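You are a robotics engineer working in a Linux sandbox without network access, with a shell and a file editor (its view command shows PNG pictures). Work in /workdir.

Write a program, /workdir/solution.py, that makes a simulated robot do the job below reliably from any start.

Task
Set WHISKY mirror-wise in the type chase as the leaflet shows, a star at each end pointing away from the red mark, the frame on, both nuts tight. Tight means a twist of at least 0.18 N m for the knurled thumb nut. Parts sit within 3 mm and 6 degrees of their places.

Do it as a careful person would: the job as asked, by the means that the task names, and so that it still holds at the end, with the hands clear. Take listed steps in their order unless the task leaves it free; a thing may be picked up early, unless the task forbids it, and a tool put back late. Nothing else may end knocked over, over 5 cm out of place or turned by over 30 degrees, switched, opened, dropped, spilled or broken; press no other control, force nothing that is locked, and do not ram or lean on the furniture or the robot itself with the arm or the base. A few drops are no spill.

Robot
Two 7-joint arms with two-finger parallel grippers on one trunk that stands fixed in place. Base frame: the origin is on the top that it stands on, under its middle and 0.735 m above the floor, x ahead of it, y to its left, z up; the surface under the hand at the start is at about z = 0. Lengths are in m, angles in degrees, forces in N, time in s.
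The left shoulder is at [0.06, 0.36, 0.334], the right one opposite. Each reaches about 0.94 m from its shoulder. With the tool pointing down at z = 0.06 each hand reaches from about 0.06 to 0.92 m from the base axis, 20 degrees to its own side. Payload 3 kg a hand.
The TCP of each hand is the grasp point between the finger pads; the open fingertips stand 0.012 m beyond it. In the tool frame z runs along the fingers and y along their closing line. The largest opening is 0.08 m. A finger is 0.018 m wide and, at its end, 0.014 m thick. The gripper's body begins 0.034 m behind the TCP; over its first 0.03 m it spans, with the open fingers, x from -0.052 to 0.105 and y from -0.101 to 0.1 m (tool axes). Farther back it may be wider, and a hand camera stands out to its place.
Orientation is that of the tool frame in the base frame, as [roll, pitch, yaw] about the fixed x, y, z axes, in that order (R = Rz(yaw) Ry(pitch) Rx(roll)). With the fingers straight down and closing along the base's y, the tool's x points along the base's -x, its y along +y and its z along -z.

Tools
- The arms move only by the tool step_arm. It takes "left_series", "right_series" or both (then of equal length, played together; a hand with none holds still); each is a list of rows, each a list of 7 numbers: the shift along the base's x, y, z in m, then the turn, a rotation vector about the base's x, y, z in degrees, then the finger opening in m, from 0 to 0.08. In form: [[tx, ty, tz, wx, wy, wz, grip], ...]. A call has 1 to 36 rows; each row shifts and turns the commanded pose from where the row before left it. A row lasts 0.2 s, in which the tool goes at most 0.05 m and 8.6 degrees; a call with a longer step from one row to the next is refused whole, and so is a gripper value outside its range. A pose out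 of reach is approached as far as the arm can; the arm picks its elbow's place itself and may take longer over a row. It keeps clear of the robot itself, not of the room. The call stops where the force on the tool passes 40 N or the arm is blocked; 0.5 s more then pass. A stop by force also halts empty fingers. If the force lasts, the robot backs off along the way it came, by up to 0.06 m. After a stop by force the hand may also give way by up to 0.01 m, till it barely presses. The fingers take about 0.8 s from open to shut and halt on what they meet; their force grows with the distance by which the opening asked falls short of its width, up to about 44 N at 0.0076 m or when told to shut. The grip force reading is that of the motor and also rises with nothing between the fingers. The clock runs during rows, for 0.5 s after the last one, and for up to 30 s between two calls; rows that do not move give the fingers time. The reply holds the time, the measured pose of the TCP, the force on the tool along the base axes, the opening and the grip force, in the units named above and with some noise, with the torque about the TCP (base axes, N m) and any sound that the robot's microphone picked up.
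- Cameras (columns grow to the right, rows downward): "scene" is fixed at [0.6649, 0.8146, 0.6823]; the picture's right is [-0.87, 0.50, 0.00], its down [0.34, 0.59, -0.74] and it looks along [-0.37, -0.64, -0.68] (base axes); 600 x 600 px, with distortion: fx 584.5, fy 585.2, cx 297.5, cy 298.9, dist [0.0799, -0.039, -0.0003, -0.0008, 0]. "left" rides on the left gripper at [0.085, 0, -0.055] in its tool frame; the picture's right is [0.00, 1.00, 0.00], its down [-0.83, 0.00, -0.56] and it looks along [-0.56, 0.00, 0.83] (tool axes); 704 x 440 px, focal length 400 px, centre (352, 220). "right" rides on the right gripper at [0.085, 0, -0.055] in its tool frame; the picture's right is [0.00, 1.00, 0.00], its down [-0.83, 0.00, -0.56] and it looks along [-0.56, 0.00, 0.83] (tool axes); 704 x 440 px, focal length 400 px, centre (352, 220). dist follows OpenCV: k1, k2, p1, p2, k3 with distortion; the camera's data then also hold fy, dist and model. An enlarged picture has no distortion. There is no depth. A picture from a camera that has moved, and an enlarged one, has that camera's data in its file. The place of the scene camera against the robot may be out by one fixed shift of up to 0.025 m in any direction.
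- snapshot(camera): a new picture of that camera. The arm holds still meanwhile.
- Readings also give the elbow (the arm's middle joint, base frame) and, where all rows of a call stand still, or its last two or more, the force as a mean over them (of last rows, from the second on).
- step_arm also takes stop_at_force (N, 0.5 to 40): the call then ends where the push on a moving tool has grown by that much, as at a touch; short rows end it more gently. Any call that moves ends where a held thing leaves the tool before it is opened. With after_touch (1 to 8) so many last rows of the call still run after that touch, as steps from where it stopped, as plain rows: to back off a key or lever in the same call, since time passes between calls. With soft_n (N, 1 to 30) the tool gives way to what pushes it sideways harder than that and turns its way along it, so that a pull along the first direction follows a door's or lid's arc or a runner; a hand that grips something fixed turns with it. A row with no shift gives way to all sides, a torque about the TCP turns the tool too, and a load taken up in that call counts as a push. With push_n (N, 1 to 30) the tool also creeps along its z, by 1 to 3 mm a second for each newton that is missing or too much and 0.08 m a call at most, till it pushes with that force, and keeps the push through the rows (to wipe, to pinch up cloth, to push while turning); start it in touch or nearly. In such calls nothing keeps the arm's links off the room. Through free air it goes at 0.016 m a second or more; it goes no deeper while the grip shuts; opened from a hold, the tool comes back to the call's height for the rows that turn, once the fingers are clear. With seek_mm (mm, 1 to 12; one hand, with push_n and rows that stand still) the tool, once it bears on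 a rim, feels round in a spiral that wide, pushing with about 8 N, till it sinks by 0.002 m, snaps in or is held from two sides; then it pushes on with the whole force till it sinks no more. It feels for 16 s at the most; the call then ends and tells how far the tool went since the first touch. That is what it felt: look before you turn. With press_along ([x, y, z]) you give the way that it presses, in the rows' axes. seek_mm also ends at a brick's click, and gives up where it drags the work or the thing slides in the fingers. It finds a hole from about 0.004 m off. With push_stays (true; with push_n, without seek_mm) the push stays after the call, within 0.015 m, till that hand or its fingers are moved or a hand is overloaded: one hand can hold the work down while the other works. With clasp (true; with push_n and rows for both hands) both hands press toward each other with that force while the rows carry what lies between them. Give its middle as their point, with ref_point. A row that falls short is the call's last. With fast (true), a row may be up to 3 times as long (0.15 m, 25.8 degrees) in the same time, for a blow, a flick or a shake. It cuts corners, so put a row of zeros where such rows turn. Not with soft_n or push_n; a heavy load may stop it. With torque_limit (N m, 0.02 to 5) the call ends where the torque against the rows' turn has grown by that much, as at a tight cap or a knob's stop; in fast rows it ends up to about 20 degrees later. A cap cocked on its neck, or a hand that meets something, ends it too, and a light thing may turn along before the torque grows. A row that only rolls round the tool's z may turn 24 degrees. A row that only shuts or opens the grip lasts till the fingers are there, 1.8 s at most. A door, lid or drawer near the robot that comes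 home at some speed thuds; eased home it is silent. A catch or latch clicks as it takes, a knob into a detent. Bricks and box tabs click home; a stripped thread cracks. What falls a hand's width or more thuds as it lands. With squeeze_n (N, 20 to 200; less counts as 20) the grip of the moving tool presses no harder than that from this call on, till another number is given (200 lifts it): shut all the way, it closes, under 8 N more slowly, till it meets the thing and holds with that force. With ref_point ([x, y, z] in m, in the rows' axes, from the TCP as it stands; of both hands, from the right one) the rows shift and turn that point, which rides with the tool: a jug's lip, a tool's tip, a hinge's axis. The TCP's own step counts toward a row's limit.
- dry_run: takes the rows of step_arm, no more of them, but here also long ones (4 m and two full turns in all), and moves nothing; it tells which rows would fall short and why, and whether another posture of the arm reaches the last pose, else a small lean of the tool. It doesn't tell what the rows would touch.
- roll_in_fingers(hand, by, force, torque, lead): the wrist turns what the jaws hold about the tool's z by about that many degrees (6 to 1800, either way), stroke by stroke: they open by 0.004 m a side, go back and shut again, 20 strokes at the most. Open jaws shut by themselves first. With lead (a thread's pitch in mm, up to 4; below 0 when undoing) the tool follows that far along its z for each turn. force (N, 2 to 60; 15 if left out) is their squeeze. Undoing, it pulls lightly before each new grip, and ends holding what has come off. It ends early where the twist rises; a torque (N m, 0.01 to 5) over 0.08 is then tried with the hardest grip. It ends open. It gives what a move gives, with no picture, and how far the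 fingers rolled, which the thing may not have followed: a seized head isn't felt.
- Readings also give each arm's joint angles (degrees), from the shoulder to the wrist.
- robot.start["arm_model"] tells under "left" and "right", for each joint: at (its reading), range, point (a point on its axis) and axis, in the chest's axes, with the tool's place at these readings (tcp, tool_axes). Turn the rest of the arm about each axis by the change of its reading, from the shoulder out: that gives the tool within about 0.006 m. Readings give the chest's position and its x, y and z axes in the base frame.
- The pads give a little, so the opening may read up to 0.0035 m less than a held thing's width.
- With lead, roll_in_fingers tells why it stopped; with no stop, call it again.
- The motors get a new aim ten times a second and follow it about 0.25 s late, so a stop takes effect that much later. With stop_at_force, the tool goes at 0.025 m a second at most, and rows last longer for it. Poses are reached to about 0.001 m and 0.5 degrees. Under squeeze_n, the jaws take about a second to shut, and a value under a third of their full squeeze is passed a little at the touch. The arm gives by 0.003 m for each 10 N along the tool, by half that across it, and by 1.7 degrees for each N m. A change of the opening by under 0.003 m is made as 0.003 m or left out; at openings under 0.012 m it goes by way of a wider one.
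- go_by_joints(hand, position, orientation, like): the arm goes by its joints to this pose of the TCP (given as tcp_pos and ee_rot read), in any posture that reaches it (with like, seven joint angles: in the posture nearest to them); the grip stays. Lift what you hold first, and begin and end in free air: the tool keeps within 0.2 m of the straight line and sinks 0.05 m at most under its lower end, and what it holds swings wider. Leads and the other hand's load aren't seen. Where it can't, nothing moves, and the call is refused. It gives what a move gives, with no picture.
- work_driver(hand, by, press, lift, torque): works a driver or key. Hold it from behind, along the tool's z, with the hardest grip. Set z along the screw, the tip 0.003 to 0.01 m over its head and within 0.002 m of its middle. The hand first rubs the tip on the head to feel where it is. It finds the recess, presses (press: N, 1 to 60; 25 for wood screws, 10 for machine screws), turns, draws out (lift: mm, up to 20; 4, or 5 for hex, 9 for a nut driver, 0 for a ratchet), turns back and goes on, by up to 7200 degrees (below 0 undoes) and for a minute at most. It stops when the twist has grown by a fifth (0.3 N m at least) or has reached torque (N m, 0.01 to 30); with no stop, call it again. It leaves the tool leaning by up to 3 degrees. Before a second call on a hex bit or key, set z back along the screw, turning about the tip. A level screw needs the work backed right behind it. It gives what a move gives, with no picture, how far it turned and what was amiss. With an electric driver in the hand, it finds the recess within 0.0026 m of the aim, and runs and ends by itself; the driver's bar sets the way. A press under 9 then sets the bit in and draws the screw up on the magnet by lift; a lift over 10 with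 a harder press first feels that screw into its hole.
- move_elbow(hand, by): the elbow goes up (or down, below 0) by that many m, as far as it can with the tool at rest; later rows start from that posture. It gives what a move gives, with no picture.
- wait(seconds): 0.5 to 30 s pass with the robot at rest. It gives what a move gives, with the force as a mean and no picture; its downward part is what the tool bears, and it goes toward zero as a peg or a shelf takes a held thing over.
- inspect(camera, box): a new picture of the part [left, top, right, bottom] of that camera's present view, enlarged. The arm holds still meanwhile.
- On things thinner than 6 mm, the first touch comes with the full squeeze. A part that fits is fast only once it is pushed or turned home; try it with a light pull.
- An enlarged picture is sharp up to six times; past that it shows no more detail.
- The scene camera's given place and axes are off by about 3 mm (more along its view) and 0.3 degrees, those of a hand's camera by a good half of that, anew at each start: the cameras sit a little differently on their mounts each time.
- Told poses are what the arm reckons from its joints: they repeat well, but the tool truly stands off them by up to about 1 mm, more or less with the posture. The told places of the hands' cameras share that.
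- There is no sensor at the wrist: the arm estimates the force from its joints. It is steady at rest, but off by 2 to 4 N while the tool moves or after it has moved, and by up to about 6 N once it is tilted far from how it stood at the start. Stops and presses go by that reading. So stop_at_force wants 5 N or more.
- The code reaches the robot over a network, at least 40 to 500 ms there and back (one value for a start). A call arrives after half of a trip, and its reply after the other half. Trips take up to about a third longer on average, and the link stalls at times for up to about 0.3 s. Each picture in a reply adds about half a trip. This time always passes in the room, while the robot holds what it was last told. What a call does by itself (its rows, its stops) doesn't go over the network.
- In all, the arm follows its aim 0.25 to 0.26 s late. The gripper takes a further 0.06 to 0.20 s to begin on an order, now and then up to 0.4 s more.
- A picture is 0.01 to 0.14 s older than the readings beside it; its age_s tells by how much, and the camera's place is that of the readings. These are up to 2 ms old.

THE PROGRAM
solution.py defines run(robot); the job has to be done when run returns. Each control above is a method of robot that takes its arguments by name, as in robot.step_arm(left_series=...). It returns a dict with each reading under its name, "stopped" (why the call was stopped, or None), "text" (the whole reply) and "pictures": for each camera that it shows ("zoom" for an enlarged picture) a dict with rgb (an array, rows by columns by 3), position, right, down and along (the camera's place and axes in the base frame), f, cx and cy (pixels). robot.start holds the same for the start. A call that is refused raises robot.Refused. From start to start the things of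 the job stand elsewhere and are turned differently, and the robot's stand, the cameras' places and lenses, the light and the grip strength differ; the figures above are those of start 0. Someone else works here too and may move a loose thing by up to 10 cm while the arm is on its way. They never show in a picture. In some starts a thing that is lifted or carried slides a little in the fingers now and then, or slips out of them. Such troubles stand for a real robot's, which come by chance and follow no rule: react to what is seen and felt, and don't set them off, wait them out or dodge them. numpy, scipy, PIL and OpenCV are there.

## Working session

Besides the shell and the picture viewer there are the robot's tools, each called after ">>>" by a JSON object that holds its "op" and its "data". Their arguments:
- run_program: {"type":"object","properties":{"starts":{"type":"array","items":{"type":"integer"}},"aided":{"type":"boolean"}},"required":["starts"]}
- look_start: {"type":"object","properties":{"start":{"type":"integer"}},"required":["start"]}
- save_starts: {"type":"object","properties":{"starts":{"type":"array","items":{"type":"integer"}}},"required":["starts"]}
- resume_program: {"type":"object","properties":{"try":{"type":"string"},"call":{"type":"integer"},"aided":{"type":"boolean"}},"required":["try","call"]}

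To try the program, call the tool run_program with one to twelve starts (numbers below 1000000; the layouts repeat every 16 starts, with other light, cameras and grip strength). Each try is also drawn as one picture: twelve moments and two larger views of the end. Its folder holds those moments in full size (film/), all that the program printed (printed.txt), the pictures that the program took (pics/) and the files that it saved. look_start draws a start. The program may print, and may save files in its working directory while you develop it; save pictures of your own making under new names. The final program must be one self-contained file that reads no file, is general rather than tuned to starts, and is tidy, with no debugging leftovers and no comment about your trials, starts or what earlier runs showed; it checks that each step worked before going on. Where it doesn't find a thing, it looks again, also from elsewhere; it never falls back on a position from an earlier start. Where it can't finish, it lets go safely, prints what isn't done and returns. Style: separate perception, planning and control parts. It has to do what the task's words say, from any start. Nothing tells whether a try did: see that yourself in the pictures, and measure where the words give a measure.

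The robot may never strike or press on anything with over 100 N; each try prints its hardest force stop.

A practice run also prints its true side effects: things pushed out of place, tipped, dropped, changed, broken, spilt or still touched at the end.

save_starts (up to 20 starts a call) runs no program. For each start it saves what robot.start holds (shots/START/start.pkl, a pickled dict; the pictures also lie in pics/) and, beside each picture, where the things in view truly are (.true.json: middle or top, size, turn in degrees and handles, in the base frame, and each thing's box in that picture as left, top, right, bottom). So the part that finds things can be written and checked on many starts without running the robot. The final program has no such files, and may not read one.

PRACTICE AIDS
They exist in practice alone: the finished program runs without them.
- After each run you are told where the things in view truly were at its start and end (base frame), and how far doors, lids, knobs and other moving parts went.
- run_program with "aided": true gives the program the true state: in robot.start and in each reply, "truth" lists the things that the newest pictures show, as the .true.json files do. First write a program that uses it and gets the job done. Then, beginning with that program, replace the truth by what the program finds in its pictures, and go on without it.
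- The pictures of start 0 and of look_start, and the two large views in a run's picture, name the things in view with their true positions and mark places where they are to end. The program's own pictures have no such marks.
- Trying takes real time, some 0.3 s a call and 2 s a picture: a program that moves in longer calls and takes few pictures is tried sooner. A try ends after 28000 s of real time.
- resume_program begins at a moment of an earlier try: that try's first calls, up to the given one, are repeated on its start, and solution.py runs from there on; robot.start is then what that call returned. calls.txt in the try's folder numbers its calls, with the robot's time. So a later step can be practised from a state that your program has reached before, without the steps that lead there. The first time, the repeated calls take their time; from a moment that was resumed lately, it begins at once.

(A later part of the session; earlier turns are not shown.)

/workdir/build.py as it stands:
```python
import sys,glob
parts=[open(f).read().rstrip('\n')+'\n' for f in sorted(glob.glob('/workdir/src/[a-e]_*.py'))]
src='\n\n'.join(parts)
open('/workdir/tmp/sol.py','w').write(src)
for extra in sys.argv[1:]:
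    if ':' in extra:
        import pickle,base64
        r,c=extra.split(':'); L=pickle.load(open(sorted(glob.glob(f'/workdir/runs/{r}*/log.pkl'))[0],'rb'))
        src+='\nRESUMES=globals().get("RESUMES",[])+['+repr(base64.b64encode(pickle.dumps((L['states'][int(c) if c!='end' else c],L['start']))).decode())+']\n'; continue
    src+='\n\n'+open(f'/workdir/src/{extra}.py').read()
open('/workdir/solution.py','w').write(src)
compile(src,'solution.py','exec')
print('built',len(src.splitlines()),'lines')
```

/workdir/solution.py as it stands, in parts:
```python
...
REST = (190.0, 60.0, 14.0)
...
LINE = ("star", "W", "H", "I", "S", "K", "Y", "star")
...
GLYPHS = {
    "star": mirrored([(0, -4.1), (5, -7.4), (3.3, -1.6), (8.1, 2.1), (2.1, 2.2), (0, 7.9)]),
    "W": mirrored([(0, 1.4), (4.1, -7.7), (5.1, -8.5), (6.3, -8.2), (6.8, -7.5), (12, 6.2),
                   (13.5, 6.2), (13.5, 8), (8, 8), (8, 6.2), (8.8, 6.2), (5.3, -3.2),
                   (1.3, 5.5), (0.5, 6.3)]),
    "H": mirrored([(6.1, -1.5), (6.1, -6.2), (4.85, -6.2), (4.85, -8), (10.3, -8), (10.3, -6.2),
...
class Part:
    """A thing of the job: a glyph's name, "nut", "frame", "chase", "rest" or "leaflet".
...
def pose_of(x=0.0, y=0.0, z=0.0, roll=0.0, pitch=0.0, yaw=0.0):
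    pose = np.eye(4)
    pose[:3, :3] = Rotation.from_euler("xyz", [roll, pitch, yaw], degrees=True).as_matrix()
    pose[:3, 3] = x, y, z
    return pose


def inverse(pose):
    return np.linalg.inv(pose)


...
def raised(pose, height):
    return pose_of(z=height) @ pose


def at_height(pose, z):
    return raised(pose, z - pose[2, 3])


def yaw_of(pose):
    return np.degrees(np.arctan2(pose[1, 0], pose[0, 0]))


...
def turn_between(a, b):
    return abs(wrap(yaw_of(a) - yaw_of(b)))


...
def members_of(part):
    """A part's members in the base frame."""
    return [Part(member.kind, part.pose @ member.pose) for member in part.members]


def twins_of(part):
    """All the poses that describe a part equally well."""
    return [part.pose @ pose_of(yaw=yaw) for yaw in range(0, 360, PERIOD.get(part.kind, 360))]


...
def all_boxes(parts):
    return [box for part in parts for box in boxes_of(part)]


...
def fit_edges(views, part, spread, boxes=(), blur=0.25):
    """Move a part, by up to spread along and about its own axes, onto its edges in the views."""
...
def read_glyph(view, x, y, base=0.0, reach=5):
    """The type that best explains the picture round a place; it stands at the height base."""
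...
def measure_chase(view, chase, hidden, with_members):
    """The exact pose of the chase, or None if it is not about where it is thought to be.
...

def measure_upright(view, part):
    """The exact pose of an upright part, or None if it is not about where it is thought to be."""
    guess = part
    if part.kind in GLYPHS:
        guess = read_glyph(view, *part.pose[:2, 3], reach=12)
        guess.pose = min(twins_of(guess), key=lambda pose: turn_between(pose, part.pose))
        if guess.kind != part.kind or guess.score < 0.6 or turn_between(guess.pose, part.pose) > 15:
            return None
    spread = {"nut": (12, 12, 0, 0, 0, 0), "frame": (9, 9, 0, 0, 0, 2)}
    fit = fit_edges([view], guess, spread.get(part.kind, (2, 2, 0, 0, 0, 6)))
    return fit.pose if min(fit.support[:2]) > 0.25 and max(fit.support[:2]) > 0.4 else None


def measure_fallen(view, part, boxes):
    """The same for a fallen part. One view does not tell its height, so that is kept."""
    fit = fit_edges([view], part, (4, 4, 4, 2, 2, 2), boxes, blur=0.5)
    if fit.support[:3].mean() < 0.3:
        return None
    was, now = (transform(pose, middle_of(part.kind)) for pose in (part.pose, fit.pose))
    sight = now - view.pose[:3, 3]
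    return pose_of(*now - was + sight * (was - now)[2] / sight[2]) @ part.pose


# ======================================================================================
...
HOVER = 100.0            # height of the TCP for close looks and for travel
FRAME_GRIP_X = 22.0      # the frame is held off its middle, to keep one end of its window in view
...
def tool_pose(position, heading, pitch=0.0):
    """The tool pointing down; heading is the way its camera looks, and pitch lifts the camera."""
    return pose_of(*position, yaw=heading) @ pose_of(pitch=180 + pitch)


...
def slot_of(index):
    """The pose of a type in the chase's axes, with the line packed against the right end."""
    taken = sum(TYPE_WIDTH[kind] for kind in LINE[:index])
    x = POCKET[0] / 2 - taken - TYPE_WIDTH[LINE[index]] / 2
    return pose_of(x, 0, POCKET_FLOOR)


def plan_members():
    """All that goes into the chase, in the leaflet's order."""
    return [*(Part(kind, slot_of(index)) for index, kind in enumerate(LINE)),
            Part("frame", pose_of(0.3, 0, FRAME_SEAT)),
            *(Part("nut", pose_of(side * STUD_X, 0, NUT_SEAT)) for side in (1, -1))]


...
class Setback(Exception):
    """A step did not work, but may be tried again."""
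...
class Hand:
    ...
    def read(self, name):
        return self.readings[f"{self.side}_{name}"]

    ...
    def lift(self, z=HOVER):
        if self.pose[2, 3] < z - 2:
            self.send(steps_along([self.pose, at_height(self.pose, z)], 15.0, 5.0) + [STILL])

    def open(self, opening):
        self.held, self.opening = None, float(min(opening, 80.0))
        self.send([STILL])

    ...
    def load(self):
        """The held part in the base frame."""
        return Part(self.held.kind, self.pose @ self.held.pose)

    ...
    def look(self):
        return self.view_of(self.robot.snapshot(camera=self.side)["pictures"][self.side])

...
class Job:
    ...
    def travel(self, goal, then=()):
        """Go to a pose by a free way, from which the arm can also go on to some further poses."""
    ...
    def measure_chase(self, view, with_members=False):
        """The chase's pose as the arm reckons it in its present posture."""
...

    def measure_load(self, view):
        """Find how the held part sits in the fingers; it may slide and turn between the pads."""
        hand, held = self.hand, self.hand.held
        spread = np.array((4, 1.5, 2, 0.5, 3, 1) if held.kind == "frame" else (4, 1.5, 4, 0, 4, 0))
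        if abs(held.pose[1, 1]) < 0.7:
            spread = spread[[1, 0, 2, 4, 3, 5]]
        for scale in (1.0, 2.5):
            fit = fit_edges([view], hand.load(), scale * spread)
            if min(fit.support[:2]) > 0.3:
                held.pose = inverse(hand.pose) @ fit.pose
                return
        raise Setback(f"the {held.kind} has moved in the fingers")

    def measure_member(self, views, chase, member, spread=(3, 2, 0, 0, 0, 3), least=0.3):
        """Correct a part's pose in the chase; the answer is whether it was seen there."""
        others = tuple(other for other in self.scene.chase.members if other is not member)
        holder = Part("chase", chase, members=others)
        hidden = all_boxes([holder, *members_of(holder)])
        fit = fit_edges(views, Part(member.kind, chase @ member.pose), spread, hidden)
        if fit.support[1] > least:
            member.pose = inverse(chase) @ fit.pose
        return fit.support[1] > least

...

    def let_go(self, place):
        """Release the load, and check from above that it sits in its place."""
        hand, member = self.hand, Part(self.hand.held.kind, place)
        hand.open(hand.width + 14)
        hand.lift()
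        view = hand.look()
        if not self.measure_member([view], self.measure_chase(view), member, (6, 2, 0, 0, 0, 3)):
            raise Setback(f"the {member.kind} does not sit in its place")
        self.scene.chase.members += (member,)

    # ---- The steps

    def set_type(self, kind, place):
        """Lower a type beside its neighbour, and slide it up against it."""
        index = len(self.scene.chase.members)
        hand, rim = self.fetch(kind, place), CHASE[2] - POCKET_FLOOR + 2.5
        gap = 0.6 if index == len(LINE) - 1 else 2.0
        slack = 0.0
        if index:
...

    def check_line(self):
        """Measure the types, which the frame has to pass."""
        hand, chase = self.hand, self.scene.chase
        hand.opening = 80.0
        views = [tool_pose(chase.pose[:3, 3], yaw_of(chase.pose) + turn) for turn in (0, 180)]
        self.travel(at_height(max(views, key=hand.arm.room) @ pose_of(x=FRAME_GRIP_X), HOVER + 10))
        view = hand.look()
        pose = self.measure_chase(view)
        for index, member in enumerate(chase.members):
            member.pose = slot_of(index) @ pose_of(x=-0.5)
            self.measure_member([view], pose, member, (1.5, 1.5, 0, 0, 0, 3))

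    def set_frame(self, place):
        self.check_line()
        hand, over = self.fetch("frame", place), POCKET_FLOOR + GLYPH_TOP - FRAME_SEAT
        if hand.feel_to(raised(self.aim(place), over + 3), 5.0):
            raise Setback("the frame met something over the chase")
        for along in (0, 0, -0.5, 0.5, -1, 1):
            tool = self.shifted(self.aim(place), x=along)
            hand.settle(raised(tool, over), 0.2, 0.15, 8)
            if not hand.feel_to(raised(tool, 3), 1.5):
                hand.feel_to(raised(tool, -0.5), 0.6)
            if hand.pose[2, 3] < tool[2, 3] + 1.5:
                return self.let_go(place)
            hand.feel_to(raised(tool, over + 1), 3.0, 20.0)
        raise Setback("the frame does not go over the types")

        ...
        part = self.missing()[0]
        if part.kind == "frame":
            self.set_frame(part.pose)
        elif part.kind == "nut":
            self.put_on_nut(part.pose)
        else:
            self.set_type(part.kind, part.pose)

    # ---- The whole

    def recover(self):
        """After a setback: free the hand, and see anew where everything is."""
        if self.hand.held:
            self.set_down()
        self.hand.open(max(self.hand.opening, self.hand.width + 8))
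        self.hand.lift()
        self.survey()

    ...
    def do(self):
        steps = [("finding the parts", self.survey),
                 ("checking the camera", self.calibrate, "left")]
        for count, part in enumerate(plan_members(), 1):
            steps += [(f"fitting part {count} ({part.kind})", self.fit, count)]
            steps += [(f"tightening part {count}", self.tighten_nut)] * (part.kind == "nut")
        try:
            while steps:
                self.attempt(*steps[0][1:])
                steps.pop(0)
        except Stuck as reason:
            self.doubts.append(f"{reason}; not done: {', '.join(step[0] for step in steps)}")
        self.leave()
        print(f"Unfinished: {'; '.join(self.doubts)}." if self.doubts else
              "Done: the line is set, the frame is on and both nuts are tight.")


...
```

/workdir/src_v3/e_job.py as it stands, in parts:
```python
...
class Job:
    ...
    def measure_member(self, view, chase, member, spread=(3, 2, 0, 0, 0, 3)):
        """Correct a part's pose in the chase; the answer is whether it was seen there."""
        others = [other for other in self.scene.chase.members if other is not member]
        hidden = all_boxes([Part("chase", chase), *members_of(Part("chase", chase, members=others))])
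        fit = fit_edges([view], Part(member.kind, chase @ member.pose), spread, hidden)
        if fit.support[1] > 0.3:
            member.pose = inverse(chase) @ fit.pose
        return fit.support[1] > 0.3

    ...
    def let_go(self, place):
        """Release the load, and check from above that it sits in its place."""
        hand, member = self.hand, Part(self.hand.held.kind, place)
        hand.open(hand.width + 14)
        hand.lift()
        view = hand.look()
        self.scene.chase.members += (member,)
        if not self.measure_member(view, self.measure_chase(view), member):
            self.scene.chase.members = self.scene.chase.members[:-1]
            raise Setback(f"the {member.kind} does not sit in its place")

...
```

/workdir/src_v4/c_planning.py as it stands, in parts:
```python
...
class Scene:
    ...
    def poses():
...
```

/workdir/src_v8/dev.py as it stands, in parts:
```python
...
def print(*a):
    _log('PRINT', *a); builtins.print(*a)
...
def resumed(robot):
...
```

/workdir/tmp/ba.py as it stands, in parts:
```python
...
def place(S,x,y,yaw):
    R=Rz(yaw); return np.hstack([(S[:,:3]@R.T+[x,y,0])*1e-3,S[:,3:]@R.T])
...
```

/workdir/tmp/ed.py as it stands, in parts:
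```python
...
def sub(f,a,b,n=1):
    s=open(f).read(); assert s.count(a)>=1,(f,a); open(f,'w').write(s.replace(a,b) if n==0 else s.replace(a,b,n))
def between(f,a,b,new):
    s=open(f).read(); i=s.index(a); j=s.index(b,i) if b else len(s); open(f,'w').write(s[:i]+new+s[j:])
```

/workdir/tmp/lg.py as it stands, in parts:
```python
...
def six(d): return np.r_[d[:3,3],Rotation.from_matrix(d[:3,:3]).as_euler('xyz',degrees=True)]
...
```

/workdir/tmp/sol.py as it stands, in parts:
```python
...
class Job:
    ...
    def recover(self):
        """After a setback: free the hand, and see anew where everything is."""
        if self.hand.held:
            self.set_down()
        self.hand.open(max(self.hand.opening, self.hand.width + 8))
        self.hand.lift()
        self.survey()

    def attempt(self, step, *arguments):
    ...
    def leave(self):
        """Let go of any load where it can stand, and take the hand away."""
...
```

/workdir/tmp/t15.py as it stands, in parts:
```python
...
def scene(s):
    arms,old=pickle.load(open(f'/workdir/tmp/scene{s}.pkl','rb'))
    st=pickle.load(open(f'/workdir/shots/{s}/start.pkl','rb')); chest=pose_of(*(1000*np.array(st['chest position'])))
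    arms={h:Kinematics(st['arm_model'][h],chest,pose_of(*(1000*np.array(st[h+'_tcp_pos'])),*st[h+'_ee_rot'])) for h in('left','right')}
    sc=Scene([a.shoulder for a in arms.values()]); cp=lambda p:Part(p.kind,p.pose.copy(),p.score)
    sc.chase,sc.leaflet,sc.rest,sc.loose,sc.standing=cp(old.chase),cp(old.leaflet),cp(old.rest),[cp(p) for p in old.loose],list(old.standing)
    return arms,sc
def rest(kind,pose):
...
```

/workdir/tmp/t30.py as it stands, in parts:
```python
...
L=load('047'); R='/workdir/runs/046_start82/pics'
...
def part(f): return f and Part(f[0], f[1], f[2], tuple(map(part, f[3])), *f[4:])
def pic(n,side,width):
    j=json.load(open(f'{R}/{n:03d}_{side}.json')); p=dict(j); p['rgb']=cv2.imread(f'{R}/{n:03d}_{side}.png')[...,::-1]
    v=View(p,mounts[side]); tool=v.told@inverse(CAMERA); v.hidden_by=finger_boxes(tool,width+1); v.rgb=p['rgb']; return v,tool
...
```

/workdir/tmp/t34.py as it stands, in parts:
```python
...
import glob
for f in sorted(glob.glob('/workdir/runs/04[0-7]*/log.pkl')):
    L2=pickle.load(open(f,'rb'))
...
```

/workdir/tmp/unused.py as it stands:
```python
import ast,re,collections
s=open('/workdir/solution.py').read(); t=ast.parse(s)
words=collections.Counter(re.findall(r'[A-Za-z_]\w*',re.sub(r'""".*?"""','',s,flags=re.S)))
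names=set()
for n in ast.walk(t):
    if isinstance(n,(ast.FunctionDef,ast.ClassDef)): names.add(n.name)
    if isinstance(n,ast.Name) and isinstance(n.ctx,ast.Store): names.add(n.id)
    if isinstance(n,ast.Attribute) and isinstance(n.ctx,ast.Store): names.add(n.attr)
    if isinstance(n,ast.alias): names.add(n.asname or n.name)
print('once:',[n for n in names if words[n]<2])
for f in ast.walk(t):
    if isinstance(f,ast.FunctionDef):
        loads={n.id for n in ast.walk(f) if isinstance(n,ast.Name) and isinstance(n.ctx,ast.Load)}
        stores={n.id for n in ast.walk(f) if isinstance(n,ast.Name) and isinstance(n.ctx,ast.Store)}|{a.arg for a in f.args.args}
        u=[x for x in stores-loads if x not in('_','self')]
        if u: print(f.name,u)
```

```bash
cd /workdir; cat tmp/ed.py; cat > tmp/e38.py <<'EOF'
from ed import *
s=open(B).read()
a=s.index('def measure_upright(view, part):'); b=s.index('def measure_fallen(')
s=s[:a]+'''def measure_upright(view, part):
    """The exact pose of an upright part, or None if it is not about where it is thought to be."""
    if part.kind == "frame":
        return measure_frame(view, part.pose)
    guess, spread = part, (12, 12, 0, 0, 0, 0)
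    if part.kind in GLYPHS:
        guess, spread = read_glyph(view, *part.pose[:2, 3], reach=12), (2, 2, 0, 0, 0, 6)
        guess.pose = min(twins_of(guess), key=lambda pose: turn_between(pose, part.pose))
        if guess.kind != part.kind or guess.score < 0.6 or turn_between(guess.pose, part.pose) > 15:
            return None
    fit = fit_edges([view], guess, spread)
    return fit.pose if min(fit.support[:2]) > 0.25 and max(fit.support[:2]) > 0.4 else None


def measure_frame(view, pose):
    """The same for the frame. Only a close look tells for sure whether it is on its rest."""
    guesses = [Part("frame", at_height(pose, z)) for z in (REST[2], 0.0)]
    fit = max((fit_edges([view], guess, (10, 10, 0, 0, 0, 2)) for guess in guesses),
              key=lambda fit: fit.support[1])
    return fit.pose if fit.support[0] > 0.25 and fit.support[1] > 0.45 else None


'''+s[b:].rstrip('\n')+'''


def measure_held(view, tool, held):
    """The pose of a held part in the tool's axes, or None if it is not seen there.

    It may slide and turn between the pads, and the long frame may swing far about them.
    """
    spread, least, swings = np.array((4, 1.5, 4, 0, 4, 0)), 0.3, [0]
    if held.kind == "frame":
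        spread, least, swings = np.array((4, 1.5, 2, 0.5, 3, 1)), 0.55, range(-24, 25, 3)
    if abs(held.pose[1, 1]) < 0.7:
        spread = spread[[1, 0, 2, 4, 3, 5]]
    fit = fit_edges([view], Part(held.kind, tool @ held.pose), spread)
    if min(fit.support[:2]) <= least:
        guesses = [Part(held.kind, tool @ pose_of(pitch=swing) @ held.pose) for swing in swings]
        fit = max((fit_edges([view], guess, 2.5 * spread) for guess in guesses),
                  key=lambda fit: fit.support[1])
    return inverse(tool) @ fit.pose if min(fit.support[:2]) > least else None


def is_seated(view, frame, chase):
    """Whether the frame lies flat at its pose on the chase."""
    fit = fit_edges([view], frame, (3, 2, 1.5, 0, 0, 1), all_boxes([chase, *members_of(chase)]))
    return fit.support[1] > 0.6 and abs(fit.pose - frame.pose)[2, 3] < 2.5
'''
open(B,'w').write(s)

s=open(E).read()
a=s.index('    def measure_load(self, view):'); b=s.index('    def measure_member(')
s=s[:a]+'''    def measure_load(self, view):
        """Find how the held part sits in the fingers."""
        held = self.hand.held
        pose = measure_held(view, self.hand.pose, held)
        if pose is None:
            raise Setback(f"the {held.kind} has moved in the fingers")
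        held.pose = pose

'''+s[b:]
old=s[s.index('    def let_go(self, place):'):s.index('    # ---- The steps')]
s=s.replace(old,'''    def let_go(self, place):
        """Release the load, and check from above that it sits in its place."""
        hand, chase, member = self.hand, self.scene.chase, Part(self.hand.held.kind, place)
        hand.open(hand.width + 14)
        hand.lift()
        view = hand.look()
        if member.kind == "frame":
            sits = is_seated(view, Part("frame", chase.pose @ place), chase)
        else:
            sits = self.measure_member([view], self.measure_chase(view), member, (6, 2, 0, 0, 0, 3))
        if not sits:
            raise Setback(f"the {member.kind} does not sit in its place")
        chase.members += (member,)

''')
old=s[s.index('    def check_line(self):'):s.index('    def set_frame(')]
s=s.replace(old,'''    def look_at_line(self):
        hand, chase = self.hand, self.scene.chase
        hand.opening = 80.0
        tools = [tool_pose(chase.pose[:3, 3], yaw_of(chase.pose) + turn) for turn in (0, 180)]
        self.travel(at_height(max(tools, key=hand.arm.room) @ pose_of(x=FRAME_GRIP_X), HOVER + 10))
        return hand.look()

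    def measure_line(self):
        """Measure the types, which the frame has to pass."""
        view = self.look_at_line()
        pose = self.measure_chase(view)
        for index, member in enumerate(self.scene.chase.members):
            member.pose = slot_of(index) @ pose_of(x=-0.5)
            self.measure_member([view], pose, member, (1.5, 1.5, 0, 0, 0, 3))

''')
s=s.replace('        self.check_line()\n','        self.measure_line()\n')
s=s.replace('''    # ---- The whole
''','''    def check_work(self):
        """See once more that the types and the frame are in their places."""
        view = self.look_at_line()
        pose = self.measure_chase(view, with_members=True)
        for member in self.scene.chase.members[:len(LINE) + 1]:
            least = 0.5 if member.kind == "frame" else 0.3
            if not self.measure_member([view], pose, member, (2, 1.5, 0, 0, 0, 1), least):
                self.doubts.append(f"the {member.kind} may not be in its place")

    # ---- The whole
''')
s=s.replace('''* (part.kind == "nut")
        try:''','''* (part.kind == "nut")
        steps += [("checking the work", self.check_work)]
        try:''')
s=s.replace("def measure_member(self, views, chase, member, spread=(3, 2, 0, 0, 0, 3), least=0.3):","def measure_member(self, view, chase, member, spread, least=0.3):")
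s=s.replace("fit = fit_edges(views, Part(member.kind, chase @ member.pose), spread, hidden)","fit = fit_edges([view], Part(member.kind, chase @ member.pose), spread, hidden)")
s=s.replace("self.measure_member([view],","self.measure_member(view,")
open(E,'w').write(s)
EOF
(cd tmp; python3 e38.py); python3 build.py; python3 tmp/unused.py; awk 'length>100' solution.py | head
cat > tmp/t35.py <<'EOF'
import sys,json,time,glob; sys.path.insert(0,'/workdir/tmp')
from t30 import *
v,tool=pic(310,'left',60)
for y in (52.24,232.24): print('82 grasp',six(measure_upright(v,Part('frame',pose_of(510.8,156.39,0,yaw=y)))))
held0=part(L['states'][322]['hands']['left']['held'])
for n in (318,320,332,344):
    v,tool=pic(n,'left',43.8); r=measure_held(v,tool,held0); print(n,r if r is None else six(inverse(r)))
rng=np.random.default_rng(1); res=[]
for f in sorted(glob.glob('/workdir/runs/04[347]*/log.pkl')):
    L2=pickle.load(open(f,'rb')); name=f.split('/')[-2]; first=True
    for k,F in enumerate(L2['fits']):
        if F['kind']!='frame': continue
        v=view(L2,F['views'][0]); tool=L2['views'][F['views'][0]]['tool']
        if F['who'].startswith('measure_upright'):
            for dz in (0,-14):
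                r=measure_upright(v,Part('frame',raised(F['pose'],dz)@pose_of(y=5*(dz<0))))
                if r is None or np.abs(six(inverse(F['out'])@r)).max()>0.7: print('UP',name,k,dz,r if r is None else six(inverse(F['out'])@r))
        if F['who'].startswith('measure_member<let_go'):
            call=L2['views'][F['views'][0]]['call']; ch=part(L2['states'][call-1]['chase']); p=ch.pose@plan_members()[8].pose
            r=[bool(is_seated(v,Part('frame',raised(p,dz)),ch)) for dz in (0,-5,-8,-12,-26)]
            if r!=[True]+[False]*4: print('GO',name,r)
        if F['who'].startswith('measure_load') and min(F['support'][:2])>0.55:
            true=inverse(tool)@F['out']
            for _ in range(2):
                sw,dx,dz=rng.uniform(-20,20),rng.uniform(-6,6),rng.uniform(-3,3)
                r=measure_held(v,tool,Part('frame',pose_of(dx,0,9+dz)@pose_of(pitch=sw)@pose_of(z=-9)@true))
                e=None if r is None else np.abs(six(inverse(true)@r)).max()
                res.append('none' if e is None else 'ok' if e<1 else 'off')
                if res[-1]!='ok': print('HELD',name,k,round(sw),round(dx),round(dz),r if r is None else six(inverse(true)@r))
print(Counter(res))
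EOF
python3 tmp/t35.py
```

```text
import os; os.chdir('/workdir')
A,B,C,D,E,V=['src/'+n for n in('a_head.py','b_perception.py','c_planning.py','d_control.py','e_job.py','dev.py')]
def sub(f,a,b,n=1):
    s=open(f).read(); assert s.count(a)>=1,(f,a); open(f,'w').write(s.replace(a,b) if n==0 else s.replace(a,b,n))
def between(f,a,b,new):
    s=open(f).read(); i=s.index(a); j=s.index(b,i) if b else len(s); open(f,'w').write(s[:i]+new+s[j:])
built 2243 lines
once: []
82 grasp [505.32 154.57  14.    -0.     0.    52.23]
82 grasp [ 505.36  154.58   14.      0.     -0.   -127.79]
318 None
320 None
332 None
344 None
HELD 043_start36 89 -19 3 0 None
HELD 043_start36 91 -2 -4 -1 None
GO 043_start40 [True, False, True, False, False]
HELD 043_start41 89 -12 -5 2 None
HELD 043_start41 89 14 5 0 None
HELD 043_start41 91 -9 -6 1 [ 1.1   0.04  0.15  0.12 -1.8   0.59]
GO 043_start41 [True, False, True, False, False]
HELD 043_start42 80 -11 2 2 None
HELD 043_start42 80 19 -4 0 None
GO 043_start44 [True, False, True, False, False]
HELD 043_start45 84 -20 -3 0 None
HELD 043_start45 86 -16 2 -1 [-0.04 -0.09 -0.1   1.36  0.11 -0.11]
HELD 043_start45 86 9 2 0 [-0.03 -0.09 -0.11  1.32  0.12 -0.11]
GO 043_start45 [True, False, True, False, False]
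GO 043_start46 [True, False, True, False, False]
HELD 043_start47 86 -5 -1 -1 None
GO 043_start47 [True, False, True, False, False]
HELD 043_start54 80 -16 -4 -1 None
HELD 043_start54 82 10 1 3 None
GO 043_start54 [True, True, True, False, False]
HELD 043_start59 90 8 0 -3 None
HELD 043_start59 92 11 0 -2 None
HELD 044_start43 83 19 -1 -1 None
GO 044_start43 [True, False, True, False, False]
HELD 044_start48 83 -8 -1 3 [ 0.83  0.07  0.2   0.13 -1.69  0.61]
GO 044_start48 [True, True, True, False, False]
GO 044_start49 [True, False, True, False, False]
HELD 044_start52 87 11 0 1 None
HELD 044_start52 89 3 -4 3 [ 0.64  0.67 -1.9   0.39 -0.12 -0.04]
GO 044_start52 [True, False, True, False, False]
HELD 044_start53 88 -14 0 -2 None
HELD 044_start53 90 -18 -4 -2 None
GO 044_start53 [True, False, True, False, False]
HELD 044_start55 110 18 4 1 None
HELD 044_start55 110 14 5 -3 None
HELD 044_start56 84 -8 -5 1 [ 1.3   0.17  0.61 -0.03 -2.42  0.74]
HELD 044_start56 86 -5 -6 -3 [ 0.01 -0.06  0.08  1.42 -0.04 -0.07]
GO 044_start56 [True, False, True, False, False]
HELD 044_start57 83 -11 -1 0 None
HELD 044_start57 83 15 -2 -3 None
HELD 044_start60 86 7 2 -2 [-0.47  0.59 -1.74 -0.14  1.61  0.54]
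HELD 044_start60 86 -19 -5 3 None
GO 044_start60 [True, False, True, False, False]
HELD 047_start82 89 6 5 -1 None
GO 047_start82 [True, False, True, False, False]
Counter({'ok': 72, 'none': 22, 'off': 8})
```

```bash
cd /workdir; cat > tmp/e39.py <<'EOF'
from ed import *
between(B,'def measure_frame(view, pose):','def measure_fallen(','''def best_fit(view, kind, guesses, spread, boxes=()):
    """The best of the fits that begin at several poses."""
    fits = [fit_edges([view], Part(kind, guess), spread, boxes) for guess in guesses]
    return max(fits, key=lambda fit: fit.support[0] + 4 * fit.support[1])


def measure_frame(view, pose):
    """The frame as it lies flat, or None. Only a close look tells whether it is on its rest."""
    fit = best_fit(view, "frame", [at_height(pose, z) for z in (REST[2], 0)], (10, 10, 0, 0, 0, 2))
    return fit.pose if fit.support[0] > 0.25 and fit.support[1] > 0.45 else None


''')
sub(B,'"""The same for a fallen part. One view does not tell its height, so that is kept."""','"""The exact pose of a fallen part, or None. One view does not tell its height; that is kept."""')
between(B,'def measure_held(view, tool, held):',None,'''def measure_held(view, tool, held):
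    """The pose of a held part in the tool's axes, or None if it is not seen there.

    It may slide and turn between the pads, and the long frame may swing far about them.
    """
    spread, least, wider, slips = np.array((4, 1.5, 4, 0, 4, 0)), 0.3, 2.5, [np.eye(4)]
    if held.kind == "frame":
        spread, least, wider = np.array((4, 1.5, 2, 0.5, 3, 1)), 0.55, 1.2
        slips = [pose_of(z=z, pitch=pitch) for z in range(-16, 5, 4) for pitch in range(-24, 25, 3)]
    if abs(held.pose[1, 1]) < 0.7:
        spread = spread[[1, 0, 2, 4, 3, 5]]
    fit = fit_edges([view], Part(held.kind, tool @ held.pose), spread)
    if min(fit.support[:2]) <= least:
        fit = best_fit(view, held.kind, [tool @ slip @ held.pose for slip in slips], wider * spread)
    return inverse(tool) @ fit.pose if min(fit.support[:2]) > least else None


def is_seated(view, pose, chase):
    """Whether the frame lies at a pose on the chase, rather than askew or caught higher up."""
    fit = best_fit(view, "frame", [raised(pose, z) for z in (0, 4, 8, 12)], (3, 2, 2, 0, 0, 1),
                   all_boxes([chase, *members_of(chase)]))
    return fit.support[1] > 0.6 and abs(fit.pose[2, 3] - pose[2, 3]) < 3
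''')
sub(E,'is_seated(view, Part("frame", chase.pose @ place), chase)','is_seated(view, chase.pose @ place, chase)')
EOF
(cd tmp; python3 e39.py); python3 build.py; python3 tmp/unused.py; awk 'length>100' solution.py | head; sed -i "s/is_seated(v,Part('frame',raised(p,dz)),ch)/is_seated(v,raised(p,dz),ch)/" tmp/t35.py; time python3 tmp/t35.py
```

```text
built 2247 lines
once: []
82 grasp [505.32 154.57  14.    -0.     0.    52.23]
82 grasp [ 505.36  154.58   14.      0.     -0.   -127.79]
318 [ -19.82   -0.03   -1.48  179.93    0.33 -179.77]
320 [ -19.83   -0.07   -1.45 -179.76    0.38 -179.85]
332 [ -20.08   -0.04   -1.62 -179.79   -2.5   179.91]
344 [ -20.5    -0.05   -1.68 -179.68   -6.35  179.79]
HELD 043_start41 91 -9 -6 1 [ 1.1   0.04  0.15  0.12 -1.8   0.59]
HELD 043_start42 80 19 -4 0 None
HELD 043_start44 82 13 -5 2 None
GO 043_start44 [True, False, True, True, False]
GO 043_start45 [True, False, True, True, False]
HELD 043_start47 84 8 -4 -1 None
GO 043_start47 [True, False, True, True, False]
GO 043_start54 [True, False, True, True, False]
HELD 044_start43 83 14 -5 1 None
GO 044_start43 [True, False, True, True, False]
HELD 044_start48 83 -8 -1 3 [ 0.83  0.07  0.2   0.13 -1.69  0.61]
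HELD 044_start48 85 -12 6 2 None
GO 044_start48 [True, False, True, True, False]
HELD 044_start49 82 16 -6 -1 None
GO 044_start49 [True, False, True, True, False]
HELD 044_start50 85 20 -3 2 None
HELD 044_start52 87 -17 6 0 None
HELD 044_start52 89 3 -4 3 [ 0.64  0.67 -1.9   0.39 -0.12 -0.04]
HELD 044_start56 84 -8 -5 1 [ 1.3   0.17  0.61 -0.03 -2.42  0.74]
GO 044_start56 [True, False, True, True, False]
HELD 044_start57 85 13 -5 -2 None
HELD 044_start60 86 7 2 -2 [-0.47  0.59 -1.74 -0.14  1.61  0.54]
HELD 047_start82 89 10 -5 -2 None
Counter({'ok': 87, 'none': 10, 'off': 5})
real	4m18.960s
user	8m27.748s
sys	0m1.915s
```

```bash
cd /workdir; cat > tmp/t36.py <<'EOF'
import sys,json,time,glob; sys.path.insert(0,'/workdir/tmp')
from t30 import *
n=0
for f in sorted(glob.glob('/workdir/runs/04[0-7]*/log.pkl')):
    L2=pickle.load(open(f,'rb')); name=f.split('/')[-2]
    for k,F in enumerate(L2['fits']):
        if F['kind']=='frame' and F['who'].startswith('measure_member<let_go'):
            v=view(L2,F['views'][0]); call=L2['views'][F['views'][0]]['call']; ch=part(L2['states'][call-1]['chase']); n+=1
            r=[]
            for d in (pose_of(),pose_of(z=-5),pose_of(z=-8),pose_of(z=-12),pose_of(z=-20),pose_of(z=-26),pose_of(y=6),pose_of(z=-10,pitch=5),pose_of(z=-10,pitch=-5)):
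                c=replace(ch,pose=ch.pose@d); r.append(int(is_seated(v,c.pose@plan_members()[8].pose,c)))
            if r!=[1]+[0]*8: print('GO',name,r)
v,tool=pic(358,'left',58); ch=part(L['states'][334]['chase']); print(n,'NEG',is_seated(v,ch.pose@plan_members()[8].pose,ch))
EOF
OMP_NUM_THREADS=1 python3 tmp/t36.py
```

```text
33 NEG False
```

```bash
cd /workdir; cp -r src src_v9; cat src/x1.py src/x2.py; cat > src/x2.py <<'EOF'
def experiment(robot):
    job = resumed(robot)
    job.scene.loose = [p for p in job.scene.loose if p.kind != 'frame']
    job.recover()
    job.survey = job.survey
    steps = [(job.fit, 9), (job.fit, 10), (job.tighten_nut,), (job.fit, 11), (job.tighten_nut,), (job.check_work,)]
    for s in steps: job.attempt(*s)
    job.leave(); print(job.doubts)
EOF
python3 build.py dev 047:334 x2
```

```text
def experiment(robot):
    job=Job(robot); s=job.scene; st=dict(done=set())
    seed=int(abs(job.hands['left'].pose[0,3]*70+job.hands['right'].pose[1,3]*30)); rnd=np.random.default_rng(seed)
    plan={int(k):m for k,m in zip(rnd.choice(range(1,8),3,replace=False),('top','chase','place'))}; plan[8]=rnd.choice(['way','place']); plan[int(rnd.choice([9,10]))]='top'
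    _log('PLAN',plan)
    aim=job.aim
    def aim2(place):
        n=len(s.chase.members); hand=job.hand
        if n not in plan or n in st['done']: return aim(place)
        st['done'].add(n); mode=plan[n]; kind=hand.held.kind
        if mode=='top':
            for spot in free_spots(job.arms,s)[int(rnd.integers(4)):]:
                b=hand.arm.polar(spot)[0]; tool=tool_pose((*spot[:2,3],100),b+rnd.uniform(-150,100),rnd.uniform(35,50)*(1.4 if kind=='nut' else 1)*rnd.choice([-0.7,1]))
                if hand.arm.room(tool)>8 and s.clearance(tool,50)>15 and hand.arm.polar(spot)[1]>280:
                    try: job.travel(tool); break
                    except NoWay: pass
        elif mode=='chase': hand.follow([[hand.pose,job.shifted(hand.pose,x=rnd.uniform(-40,-10),y=rnd.uniform(-22,5))]])
        elif mode=='way': hand.follow([[hand.pose,job.shifted(hand.pose,x=rnd.uniform(-20,20),y=rnd.uniform(15,60))]])
        elif kind!='frame': hand.follow([[hand.pose,at_height(job.shifted(aim(place),x=-3),rnd.uniform(58,75))]])
        hand.open(hand.width+20); hand.send([STILL]*4); rep=robot.snapshot(camera=hand.side)
        _log('FORCED',mode,kind,[(np.round(np.array(t['centre'])*1e3).tolist(),t['tilt']) for t in rep['truth'] if _tname(t)==kind])
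        raise Dropped(f'forced {mode} {kind}')
    job.aim=aim2; job.do()
def experiment(robot):
    job=resumed(robot)
    job.attempt(job.recover); job.attempt(job.fit,9); job.leave()
built 2385 lines
```

>>> {"op": "resume_program", "data": {"try": "046_start82", "call": 314, "aided": true}}

```text
start 82: the program ran to its end; ended at 893 s after 241 calls; force stops 5, the hardest at 40 N; side effects: none; picture: runs/048_start82/film.png
truly, at the start (base frame, m): steel type chase middle [0.395, 0.224, 0.022], turned -135.0 degrees; brass star type middle [0.333, 0.262, 0.019], turned -145.0 degrees; brass letter y type middle [0.192, 0.146, 0.019], turned 129.0 degrees; brass letter k type middle [0.405, 0.38, 0.019], turned -121.0 degrees; brass letter s type middle [0.271, 0.205, 0.019], turned -42.0 degrees; brass letter i type middle [0.34, 0.356, 0.019], turned 105.0 degrees; brass letter h type middle [0.187, 0.287, 0.019], turned -78.0 degrees; brass letter w type middle [0.269, 0.288, 0.019], turned -41.0 degrees; brass star type middle [0.521, 0.442, 0.019], turned -47.0 degrees; orange clamp frame middle [0.505, 0.155, 0.018], turned -128.0 degrees; knurled thumb nut middle [0.318, 0.007, 0.007], turned 13.0 degrees; knurled thumb nut middle [0.35, 0.043, 0.007], turned 134.0 degrees; strap stamp leaflet middle [0.634, 0.035, 0.133], turned -132.0 degrees; frame rest middle [0.505, 0.155, 0.007], turned -128.0 degrees
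truly, at the end (base frame, m): steel type chase middle [0.395, 0.224, 0.022], turned -135.0 degrees; brass star type middle [0.44, 0.285, 0.03], turned -135.0 degrees; brass letter y type middle [0.424, 0.268, 0.03], turned -135.0 degrees; brass letter k type middle [0.41, 0.254, 0.03], turned -135.0 degrees; brass letter s type middle [0.396, 0.24, 0.03], turned 45.0 degrees; brass letter i type middle [0.385, 0.229, 0.03], turned -135.0 degrees; brass letter h type middle [0.371, 0.215, 0.03], turned -135.0 degrees; brass letter w type middle [0.353, 0.196, 0.03], turned -135.0 degrees; brass star type middle [0.334, 0.179, 0.03], turned -135.0 degrees; orange clamp frame middle [0.401, 0.225, 0.042], turned -132.0 degrees; knurled thumb nut middle [0.318, 0.007, 0.007], turned 13.0 degrees; knurled thumb nut middle [0.35, 0.043, 0.007], turned 134.0 degrees; frame rest middle [0.505, 0.155, 0.007], turned -128.0 degrees; strap stamp leaflet middle [0.634, 0.035, 0.133], turned -132.0 degrees
Setback: the fingers did not get the frame.
Setback: the fingers did not get the frame.
Setback: the fingers did not get the frame.
Setback: the frame slipped out of the fingers.
Setback: the fingers did not get the frame.
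Setback: the fingers did not get the frame.
Setback: the fingers did not get the frame.
Traceback (most recent call last):
  File "solution.py", line 2362, in run
    try: globals().get('experiment', _run)(_Robot(robot))
         ~~~~~~~~~~~~~~~~~~~~~~~~~~~~~~~~~^^^^^^^^^^^^^^^
  File "solution.py", line 2384, in experiment
    for s in steps: job.attempt(*s)
                    ~~~~~~~~~~~^^^^
  File "solution.py", line 2217, in attempt
    raise Stuck("too many setbacks")
<run_path>.Stuck: too many setbacks
```

```bash
cd /workdir; grep -v "find_frame\| view " runs/048_start82/log.txt | sed 's/q\[[^]]*\]//' | grep -v "go_by\|seen nut\|seen leaf\|seen chase\|confirm" | cut -c1-235 | head -70
```

```text
#2 558s l open<recover<experiment n1 [408.3 246.4  99.7] h-135.3 p8.3 F[1.5, -0.3, -2.7] Tz-0.17 w65.7   
   seen frame FALLEN 0.80 [398.55 226.67  39.63  53.98  -0.07  47.88] truth -0.3 -2.2 17.6 yaw -0.1 tilt 53
   fit4 chase measure_chase<measure_chase<measure_line move [ 0.35 -0.39  0.41  0.    0.    0.11] support [0.37 0.66 0.52 0.6  0.45 0.57] truth -0.1 0.2 0.4 yaw 0.1 tilt 0
   fit5 star measure_member<measure_line<set_frame move [ 0.75 -0.36 -0.    0.    0.   -0.97] support [0.23 0.48 0.26 0.42 0.12 0.21] truth 0.8 0.4 0.4 yaw -0.8 tilt 0
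   fit6 W measure_member<measure_line<set_frame move [ 0.17 -0.8   0.   -0.   -0.    2.98] support [0.22 0.22 0.23 0.19 0.24 0.16] truth -0.5 -0.1 0.4 yaw 3.1 tilt 0
   fit7 H measure_member<measure_line<set_frame move [ 0.75  0.09 -0.    0.    0.    0.51] support [0.13 0.26 0.14 0.25 0.11 0.12] truth -0.8 -0.0 0.4 yaw 0.6 tilt 0
   fit8 I measure_member<measure_line<set_frame move [ 0.96  1.63  0.   -0.    0.   -1.1 ] support [0.05 0.3  0.05 0.25 0.04 0.05] truth -0.2 1.5 0.4 yaw -1.0 tilt 0
   fit9 S measure_member<measure_line<set_frame move [ 1.35 -0.09  0.    0.   -0.   -4.52] support [0.13 0.29 0.13 0.29 0.13 0.08] truth -0.2 0.3 0.4 yaw -4.4 tilt 0
   fit10 K measure_member<measure_line<set_frame move [1.45 1.43 0.   0.   0.   1.18] support [0.08 0.27 0.08 0.25 0.07 0.13] truth 0.0 1.9 0.4 yaw 1.3 tilt 0
   fit11 Y measure_member<measure_line<set_frame move [ 0.76  0.52  0.   -0.   -0.    0.92] support [0.06 0.4  0.05 0.38 0.06 0.13] truth -1.0 0.2 0.4 yaw 1.0 tilt 0
   fit12 star measure_member<measure_line<set_frame move [-1.44 -1.31  0.    0.    0.   -1.99] support [0.09 0.34 0.04 0.27 0.08 0.14] truth -1.5 -0.9 0.4 yaw -1.9 tilt 0
   fit13 frame measure_fallen<take<take_any move [ 1.12 -0.92 -1.33 -1.03 -0.36  0.34] support [0.3  0.82 0.85 0.7  0.84 0.8 ] truth -1.4 -2.7 16.1 yaw -0.2 tilt 53
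#31 601s l follow<take<take_any n3 [392.5 230.5  91.5] h47.8 p-0.1 F[-0.1, -0.4, -0.8] Tz0.09 w20.7   
#32 603s l feel_to<take<take_any n7 [393.8 232.2  66.5] h48.2 p0.0 F[0.5, 1.4, -0.4] Tz0.11 w20.7   
#33 605s l settle<take<take_any n5 [393.9 232.   66.6] h47.9 p0.2 F[-1.3, 0.9, -1.0] Tz0.08 w20.7   
#34 606s l settle<take<take_any n5 [393.7 231.   66.6] h47.9 p0.2 F[-1.0, 0.5, -1.3] Tz0.09 w20.7   
#35 608s l shut<take<take_any n2 [394.8 229.8  74.2] h47.7 p0.1 F[-0.3, 0.6, 1.7] Tz0.0 w0.0   stopped in row 2 (left hand): the force on the tool passed its limit at 40 N (the readings are from after the stop); the commanded pose is n
#36 609s l open<take<take_any n1 [394.9 230.1  72.9] h47.7 p0.1 F[-0.4, 0.8, -1.0] Tz0.03 w21.0   
PRINT Setback: the fingers did not get the frame.
#37 610s l open<recover<attempt n1 [394.9 230.1  73.4] h47.7 p0.1 F[-0.1, -0.7, -0.6] Tz0.0 w29.1   
#38 611s l lift<recover<attempt n4 [395.2 229.8 100.6] h47.7 p0.1 F[0.1, -0.3, -3.3] Tz0.02 w29.1   
   seen frame FALLEN 0.78 [398.39 226.58  39.78  53.94   0.01  47.81] truth -0.1 -2.3 17.8 yaw -0.2 tilt 53
   fit18 chase measure_chase<measure_chase<measure_line move [-0.24 -0.52  0.12  0.    0.    0.04] support [0.42 0.65 0.51 0.56 0.47 0.54] truth 0.1 0.3 0.1 yaw 0.1 tilt 0
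   fit19 star measure_member<measure_line<set_frame move [ 0.77 -0.31 -0.    0.    0.   -1.43] support [0.23 0.44 0.26 0.41 0.13 0.16] truth 1.0 0.5 0.1 yaw -1.3 tilt 0
   fit20 W measure_member<measure_line<set_frame move [ 0.64  0.27 -0.   -0.   -0.   -1.34] support [0.15 0.29 0.16 0.27 0.13 0.13] truth 0.1 1.0 0.1 yaw -1.2 tilt 0
   fit21 H measure_member<measure_line<set_frame move [ 0.85  0.38 -0.    0.    0.   -2.79] support [0.13 0.25 0.14 0.22 0.12 0.18] truth -0.5 0.3 0.1 yaw -2.7 tilt 0
   fit22 I measure_member<measure_line<set_frame move [ 0.78  1.62  0.   -0.    0.   -1.1 ] support [0.05 0.3  0.06 0.25 0.05 0.05] truth -0.2 1.5 0.1 yaw -1.0 tilt 0
   fit23 S measure_member<measure_line<set_frame move [ 1.3  -0.11  0.    0.    0.   -3.78] support [0.13 0.28 0.13 0.29 0.12 0.07] truth -0.3 0.2 0.1 yaw -3.6 tilt 0
   fit24 K measure_member<measure_line<set_frame move [1.41 1.36 0.   0.   0.   1.19] support [0.07 0.3  0.07 0.29 0.07 0.12] truth 0.2 1.9 0.1 yaw 1.3 tilt 0
   fit25 Y measure_member<measure_line<set_frame move [-0.48  0.52  0.   -0.   -0.    0.98] support [0.03 0.36 0.03 0.36 0.03 0.11] truth -2.1 0.3 0.1 yaw 1.1 tilt 0
   fit26 star measure_member<measure_line<set_frame move [-0.99  0.38  0.    0.    0.   -0.91] support [0.13 0.35 0.06 0.27 0.11 0.17] truth -0.8 0.8 0.1 yaw -0.8 tilt 0
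   fit27 frame measure_fallen<take<take_any move [-0.85  0.27 -0.34 -0.09 -0.03  0.13] support [0.49 0.71 0.8  0.56 0.83 0.73] truth 0.8 -2.7 17.8 yaw -0.1 tilt 53
#66 648s l follow<take<take_any n3 [392.2 230.7  92. ] h-132.3 p0.0 F[0.8, -0.2, -0.9] Tz0.03 w20.4   
#67 649s l feel_to<take<take_any n7 [393.2 230.3  66.6] h-132.3 p0.0 F[0.8, 0.4, -0.3] Tz0.08 w20.4   
#68 651s l settle<take<take_any n5 [393.1 230.4  66.7] h-132.4 p-0.3 F[1.5, 0.2, -0.3] Tz0.09 w20.4   
#69 653s l settle<take<take_any n5 [392.6 230.7  66.9] h-132.3 p0.0 F[1.4, -0.8, -0.4] Tz0.12 w20.4   
#70 654s l shut<take<take_any n2 [394.3 229.   74.3] h-132.3 p0.1 F[1.6, -0.2, 0.2] Tz0.17 w0.0   stopped in row 2 (left hand): the held thing left the tool; the commanded pose is now the measured one
#71 655s l open<take<take_any n1 [394.2 229.   74.3] h-132.2 p0.1 F[1.3, 0.3, -1.2] Tz0.16 w21.0   
PRINT Setback: the fingers did not get the frame.
#72 656s l open<recover<attempt n1 [394.3 229.   74.3] h-132.2 p0.1 F[1.4, 0.2, -1.2] Tz0.17 w29.1   
#73 657s l lift<recover<attempt n4 [393.9 229.   99.4] h-132.2 p0.1 F[1.6, 0.3, 0.1] Tz0.08 w29.1   
   seen frame FALLEN 0.79 [399.43 226.24  39.6   54.    -0.05  47.65] truth 0.1 -2.0 17.6 yaw -0.4 tilt 53
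   fit32 chase measure_chase<measure_chase<measure_line move [-0.24 -0.55  0.2   0.    0.    0.04] support [0.38 0.6  0.52 0.52 0.48 0.52] truth -0.0 0.2 0.2 yaw 0.1 tilt 0
   fit33 star measure_member<measure_line<set_frame move [ 0.79 -0.24 -0.    0.    0.   -0.97] support [0.27 0.54 0.3  0.53 0.15 0.17] truth 0.9 0.4 0.2 yaw -0.9 tilt 0
   fit34 W measure_member<measure_line<set_frame move [ 0.37  0.38  0.   -0.   -0.   -0.47] support [0.18 0.33 0.19 0.31 0.18 0.13] truth -0.9 0.3 0.2 yaw -0.4 tilt 0
   fit35 H measure_member<measure_line<set_frame move [ 0.63  0.14 -0.   -0.    0.    1.33] support [0.14 0.31 0.15 0.3  0.12 0.15] truth -0.8 -0.0 0.2 yaw 1.4 tilt 0
   fit36 I measure_member<measure_line<set_frame move [ 0.88 -0.42  0.    0.   -0.   -2.56] support [0.13 0.24 0.13 0.19 0.11 0.05] truth -0.1 -0.6 0.2 yaw -2.4 tilt 0
   fit37 S measure_member<measure_line<set_frame move [ 1.41 -0.22 -0.   -0.    0.   -2.41] support [0.14 0.35 0.14 0.31 0.14 0.11] truth -0.3 0.5 0.2 yaw -2.3 tilt 0
   fit38 K measure_member<measure_line<set_frame move [ 0.94  0.23 -0.   -0.    0.    0.66] support [0.13 0.28 0.13 0.24 0.13 0.16] truth 0.3 -0.1 0.2 yaw 0.8 tilt 0
   fit39 Y measure_member<measure_line<set_frame move [ 0.7   1.37  0.   -0.    0.    0.11] support [0.05 0.29 0.06 0.26 0.05 0.09] truth -1.0 1.0 0.2 yaw 0.2 tilt 0
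   fit40 star measure_member<measure_line<set_frame move [ 0.76  0.22 -0.    0.   -0.    0.77] support [0.12 0.45 0.08 0.38 0.06 0.18] truth 0.8 0.6 0.2 yaw 0.9 tilt 0
   fit41 frame measure_fallen<take<take_any move [ 2.11 -1.02 -1.47 -1.09 -0.33  0.38] support [0.3  0.82 0.82 0.69 0.77 0.82] truth -2.0 -2.6 15.9 yaw -0.4 tilt 53
#101 699s l follow<take<take_any n3 [394.8 231.4  91.7] h47.7 p-0.1 F[0.1, -0.3, -0.2] Tz0.13 w20.7   
#102 701s l feel_to<take<take_any n7 [394.8 231.5  67.1] h47.7 p-0.1 F[0.7, -2.1, -0.8] Tz0.13 w20.7   
#103 702s l shut<take<take_any n2 [396.7 230.6  74.3] h47.7 p-0.2 F[0.9, -0.9, -0.2] Tz0.08 w0.0   stopped in row 2 (left hand): the force on the tool passed its limit at 40 N (the readings are from after the stop); the commanded pose 
#104 703s l open<take<take_any n1 [396.7 230.6  74.2] h47.7 p-0.2 F[0.5, -0.4, -1.5] Tz0.07 w21.0   
PRINT Setback: the fingers did not get the frame.
#105 704s l open<recover<attempt n1 [396.7 230.6  74.2] h47.7 p-0.2 F[0.4, -0.4, -1.6] Tz0.08 w29.1   
#106 706s l lift<recover<attempt n4 [396.7 230.4  99.5] h47.7 p-0.2 F[1.3, -0.5, -1.4] Tz0.01 w29.1   
   seen frame FALLEN 0.76 [399.89 225.68  39.68  53.9    0.07  47.11] truth 0.2 -2.7 17.7 yaw 0.1 tilt 53
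   fit46 chase measure_chase<measure_chase<measure_line move [ 0.2  -0.62  0.48  0.    0.    0.04] support [0.44 0.56 0.52 0.52 0.46 0.51] truth 0.3 0.0 0.5 yaw 0.1 tilt 0
   fit47 star measure_member<measure_line<set_frame move [ 0.57 -0.25 -0.    0.    0.   -1.  ] support [0.21 0.54 0.23 0.53 0.12 0.22] truth 1.0 0.3 0.5 yaw -0.9 tilt 0
   fit48 W measure_member<measure_line<set_frame move [ 0.29  0.37  0.   -0.   -0.   -0.76] support [0.24 0.34 0.24 0.32 0.25 0.14] truth -0.7 0.1 0.5 yaw -0.6 tilt 0
   fit49 H measure_member<measure_line<set_frame move [ 0.97  0.14 -0.   -0.    0.    0.13] support [0.15 0.32 0.16 0.31 0.13 0.13] truth -0.1 -0.2 0.5 yaw 0.3 tilt 0
   fit50 I measure_member<measure_line<set_frame move [ 1.   -0.49 -0.    0.    0.   -2.31] support [0.14 0.21 0.14 0.2  0.12 0.04] truth 0.3 -0.8 0.5 yaw -2.2 tilt 0
   fit51 S measure_member<measure_line<set_frame move [ 1.53 -0.19 -0.    0.    0.   -3.69] support [0.18 0.31 0.18 0.33 0.17 0.05] truth -0.8 0.6 0.5 yaw -3.5 tilt 0
   fit52 K measure_member<measure_line<set_frame move [ 1.21  0.32 -0.    0.    0.   -0.33] support [0.19 0.29 0.19 0.28 0.18 0.15] truth 0.9 -0.1 0.5 yaw -0.2 tilt 0
   fit53 Y measure_member<measure_line<set_frame move [ 0.8  0.3  0.  -0.   0.   3.4] support [0.12 0.26 0.11 0.21 0.12 0.08] truth -0.6 -0.2 0.5 yaw 3.5 tilt 0
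   fit54 star measure_member<measure_line<set_frame move [-0.18  0.05 -0.   -0.   -0.   -1.61] support [0.2  0.38 0.14 0.34 0.2  0.2 ] truth 0.2 0.2 0.5 yaw -1.5 tilt 0
   fit55 frame measure_fallen<take<take_any move [-0.46  0.44 -0.44 -0.08 -0.    0.14] support [0.52 0.69 0.78 0.54 0.81 0.69] truth 0.7 -3.3 17.8 yaw 0.2 tilt 53
```

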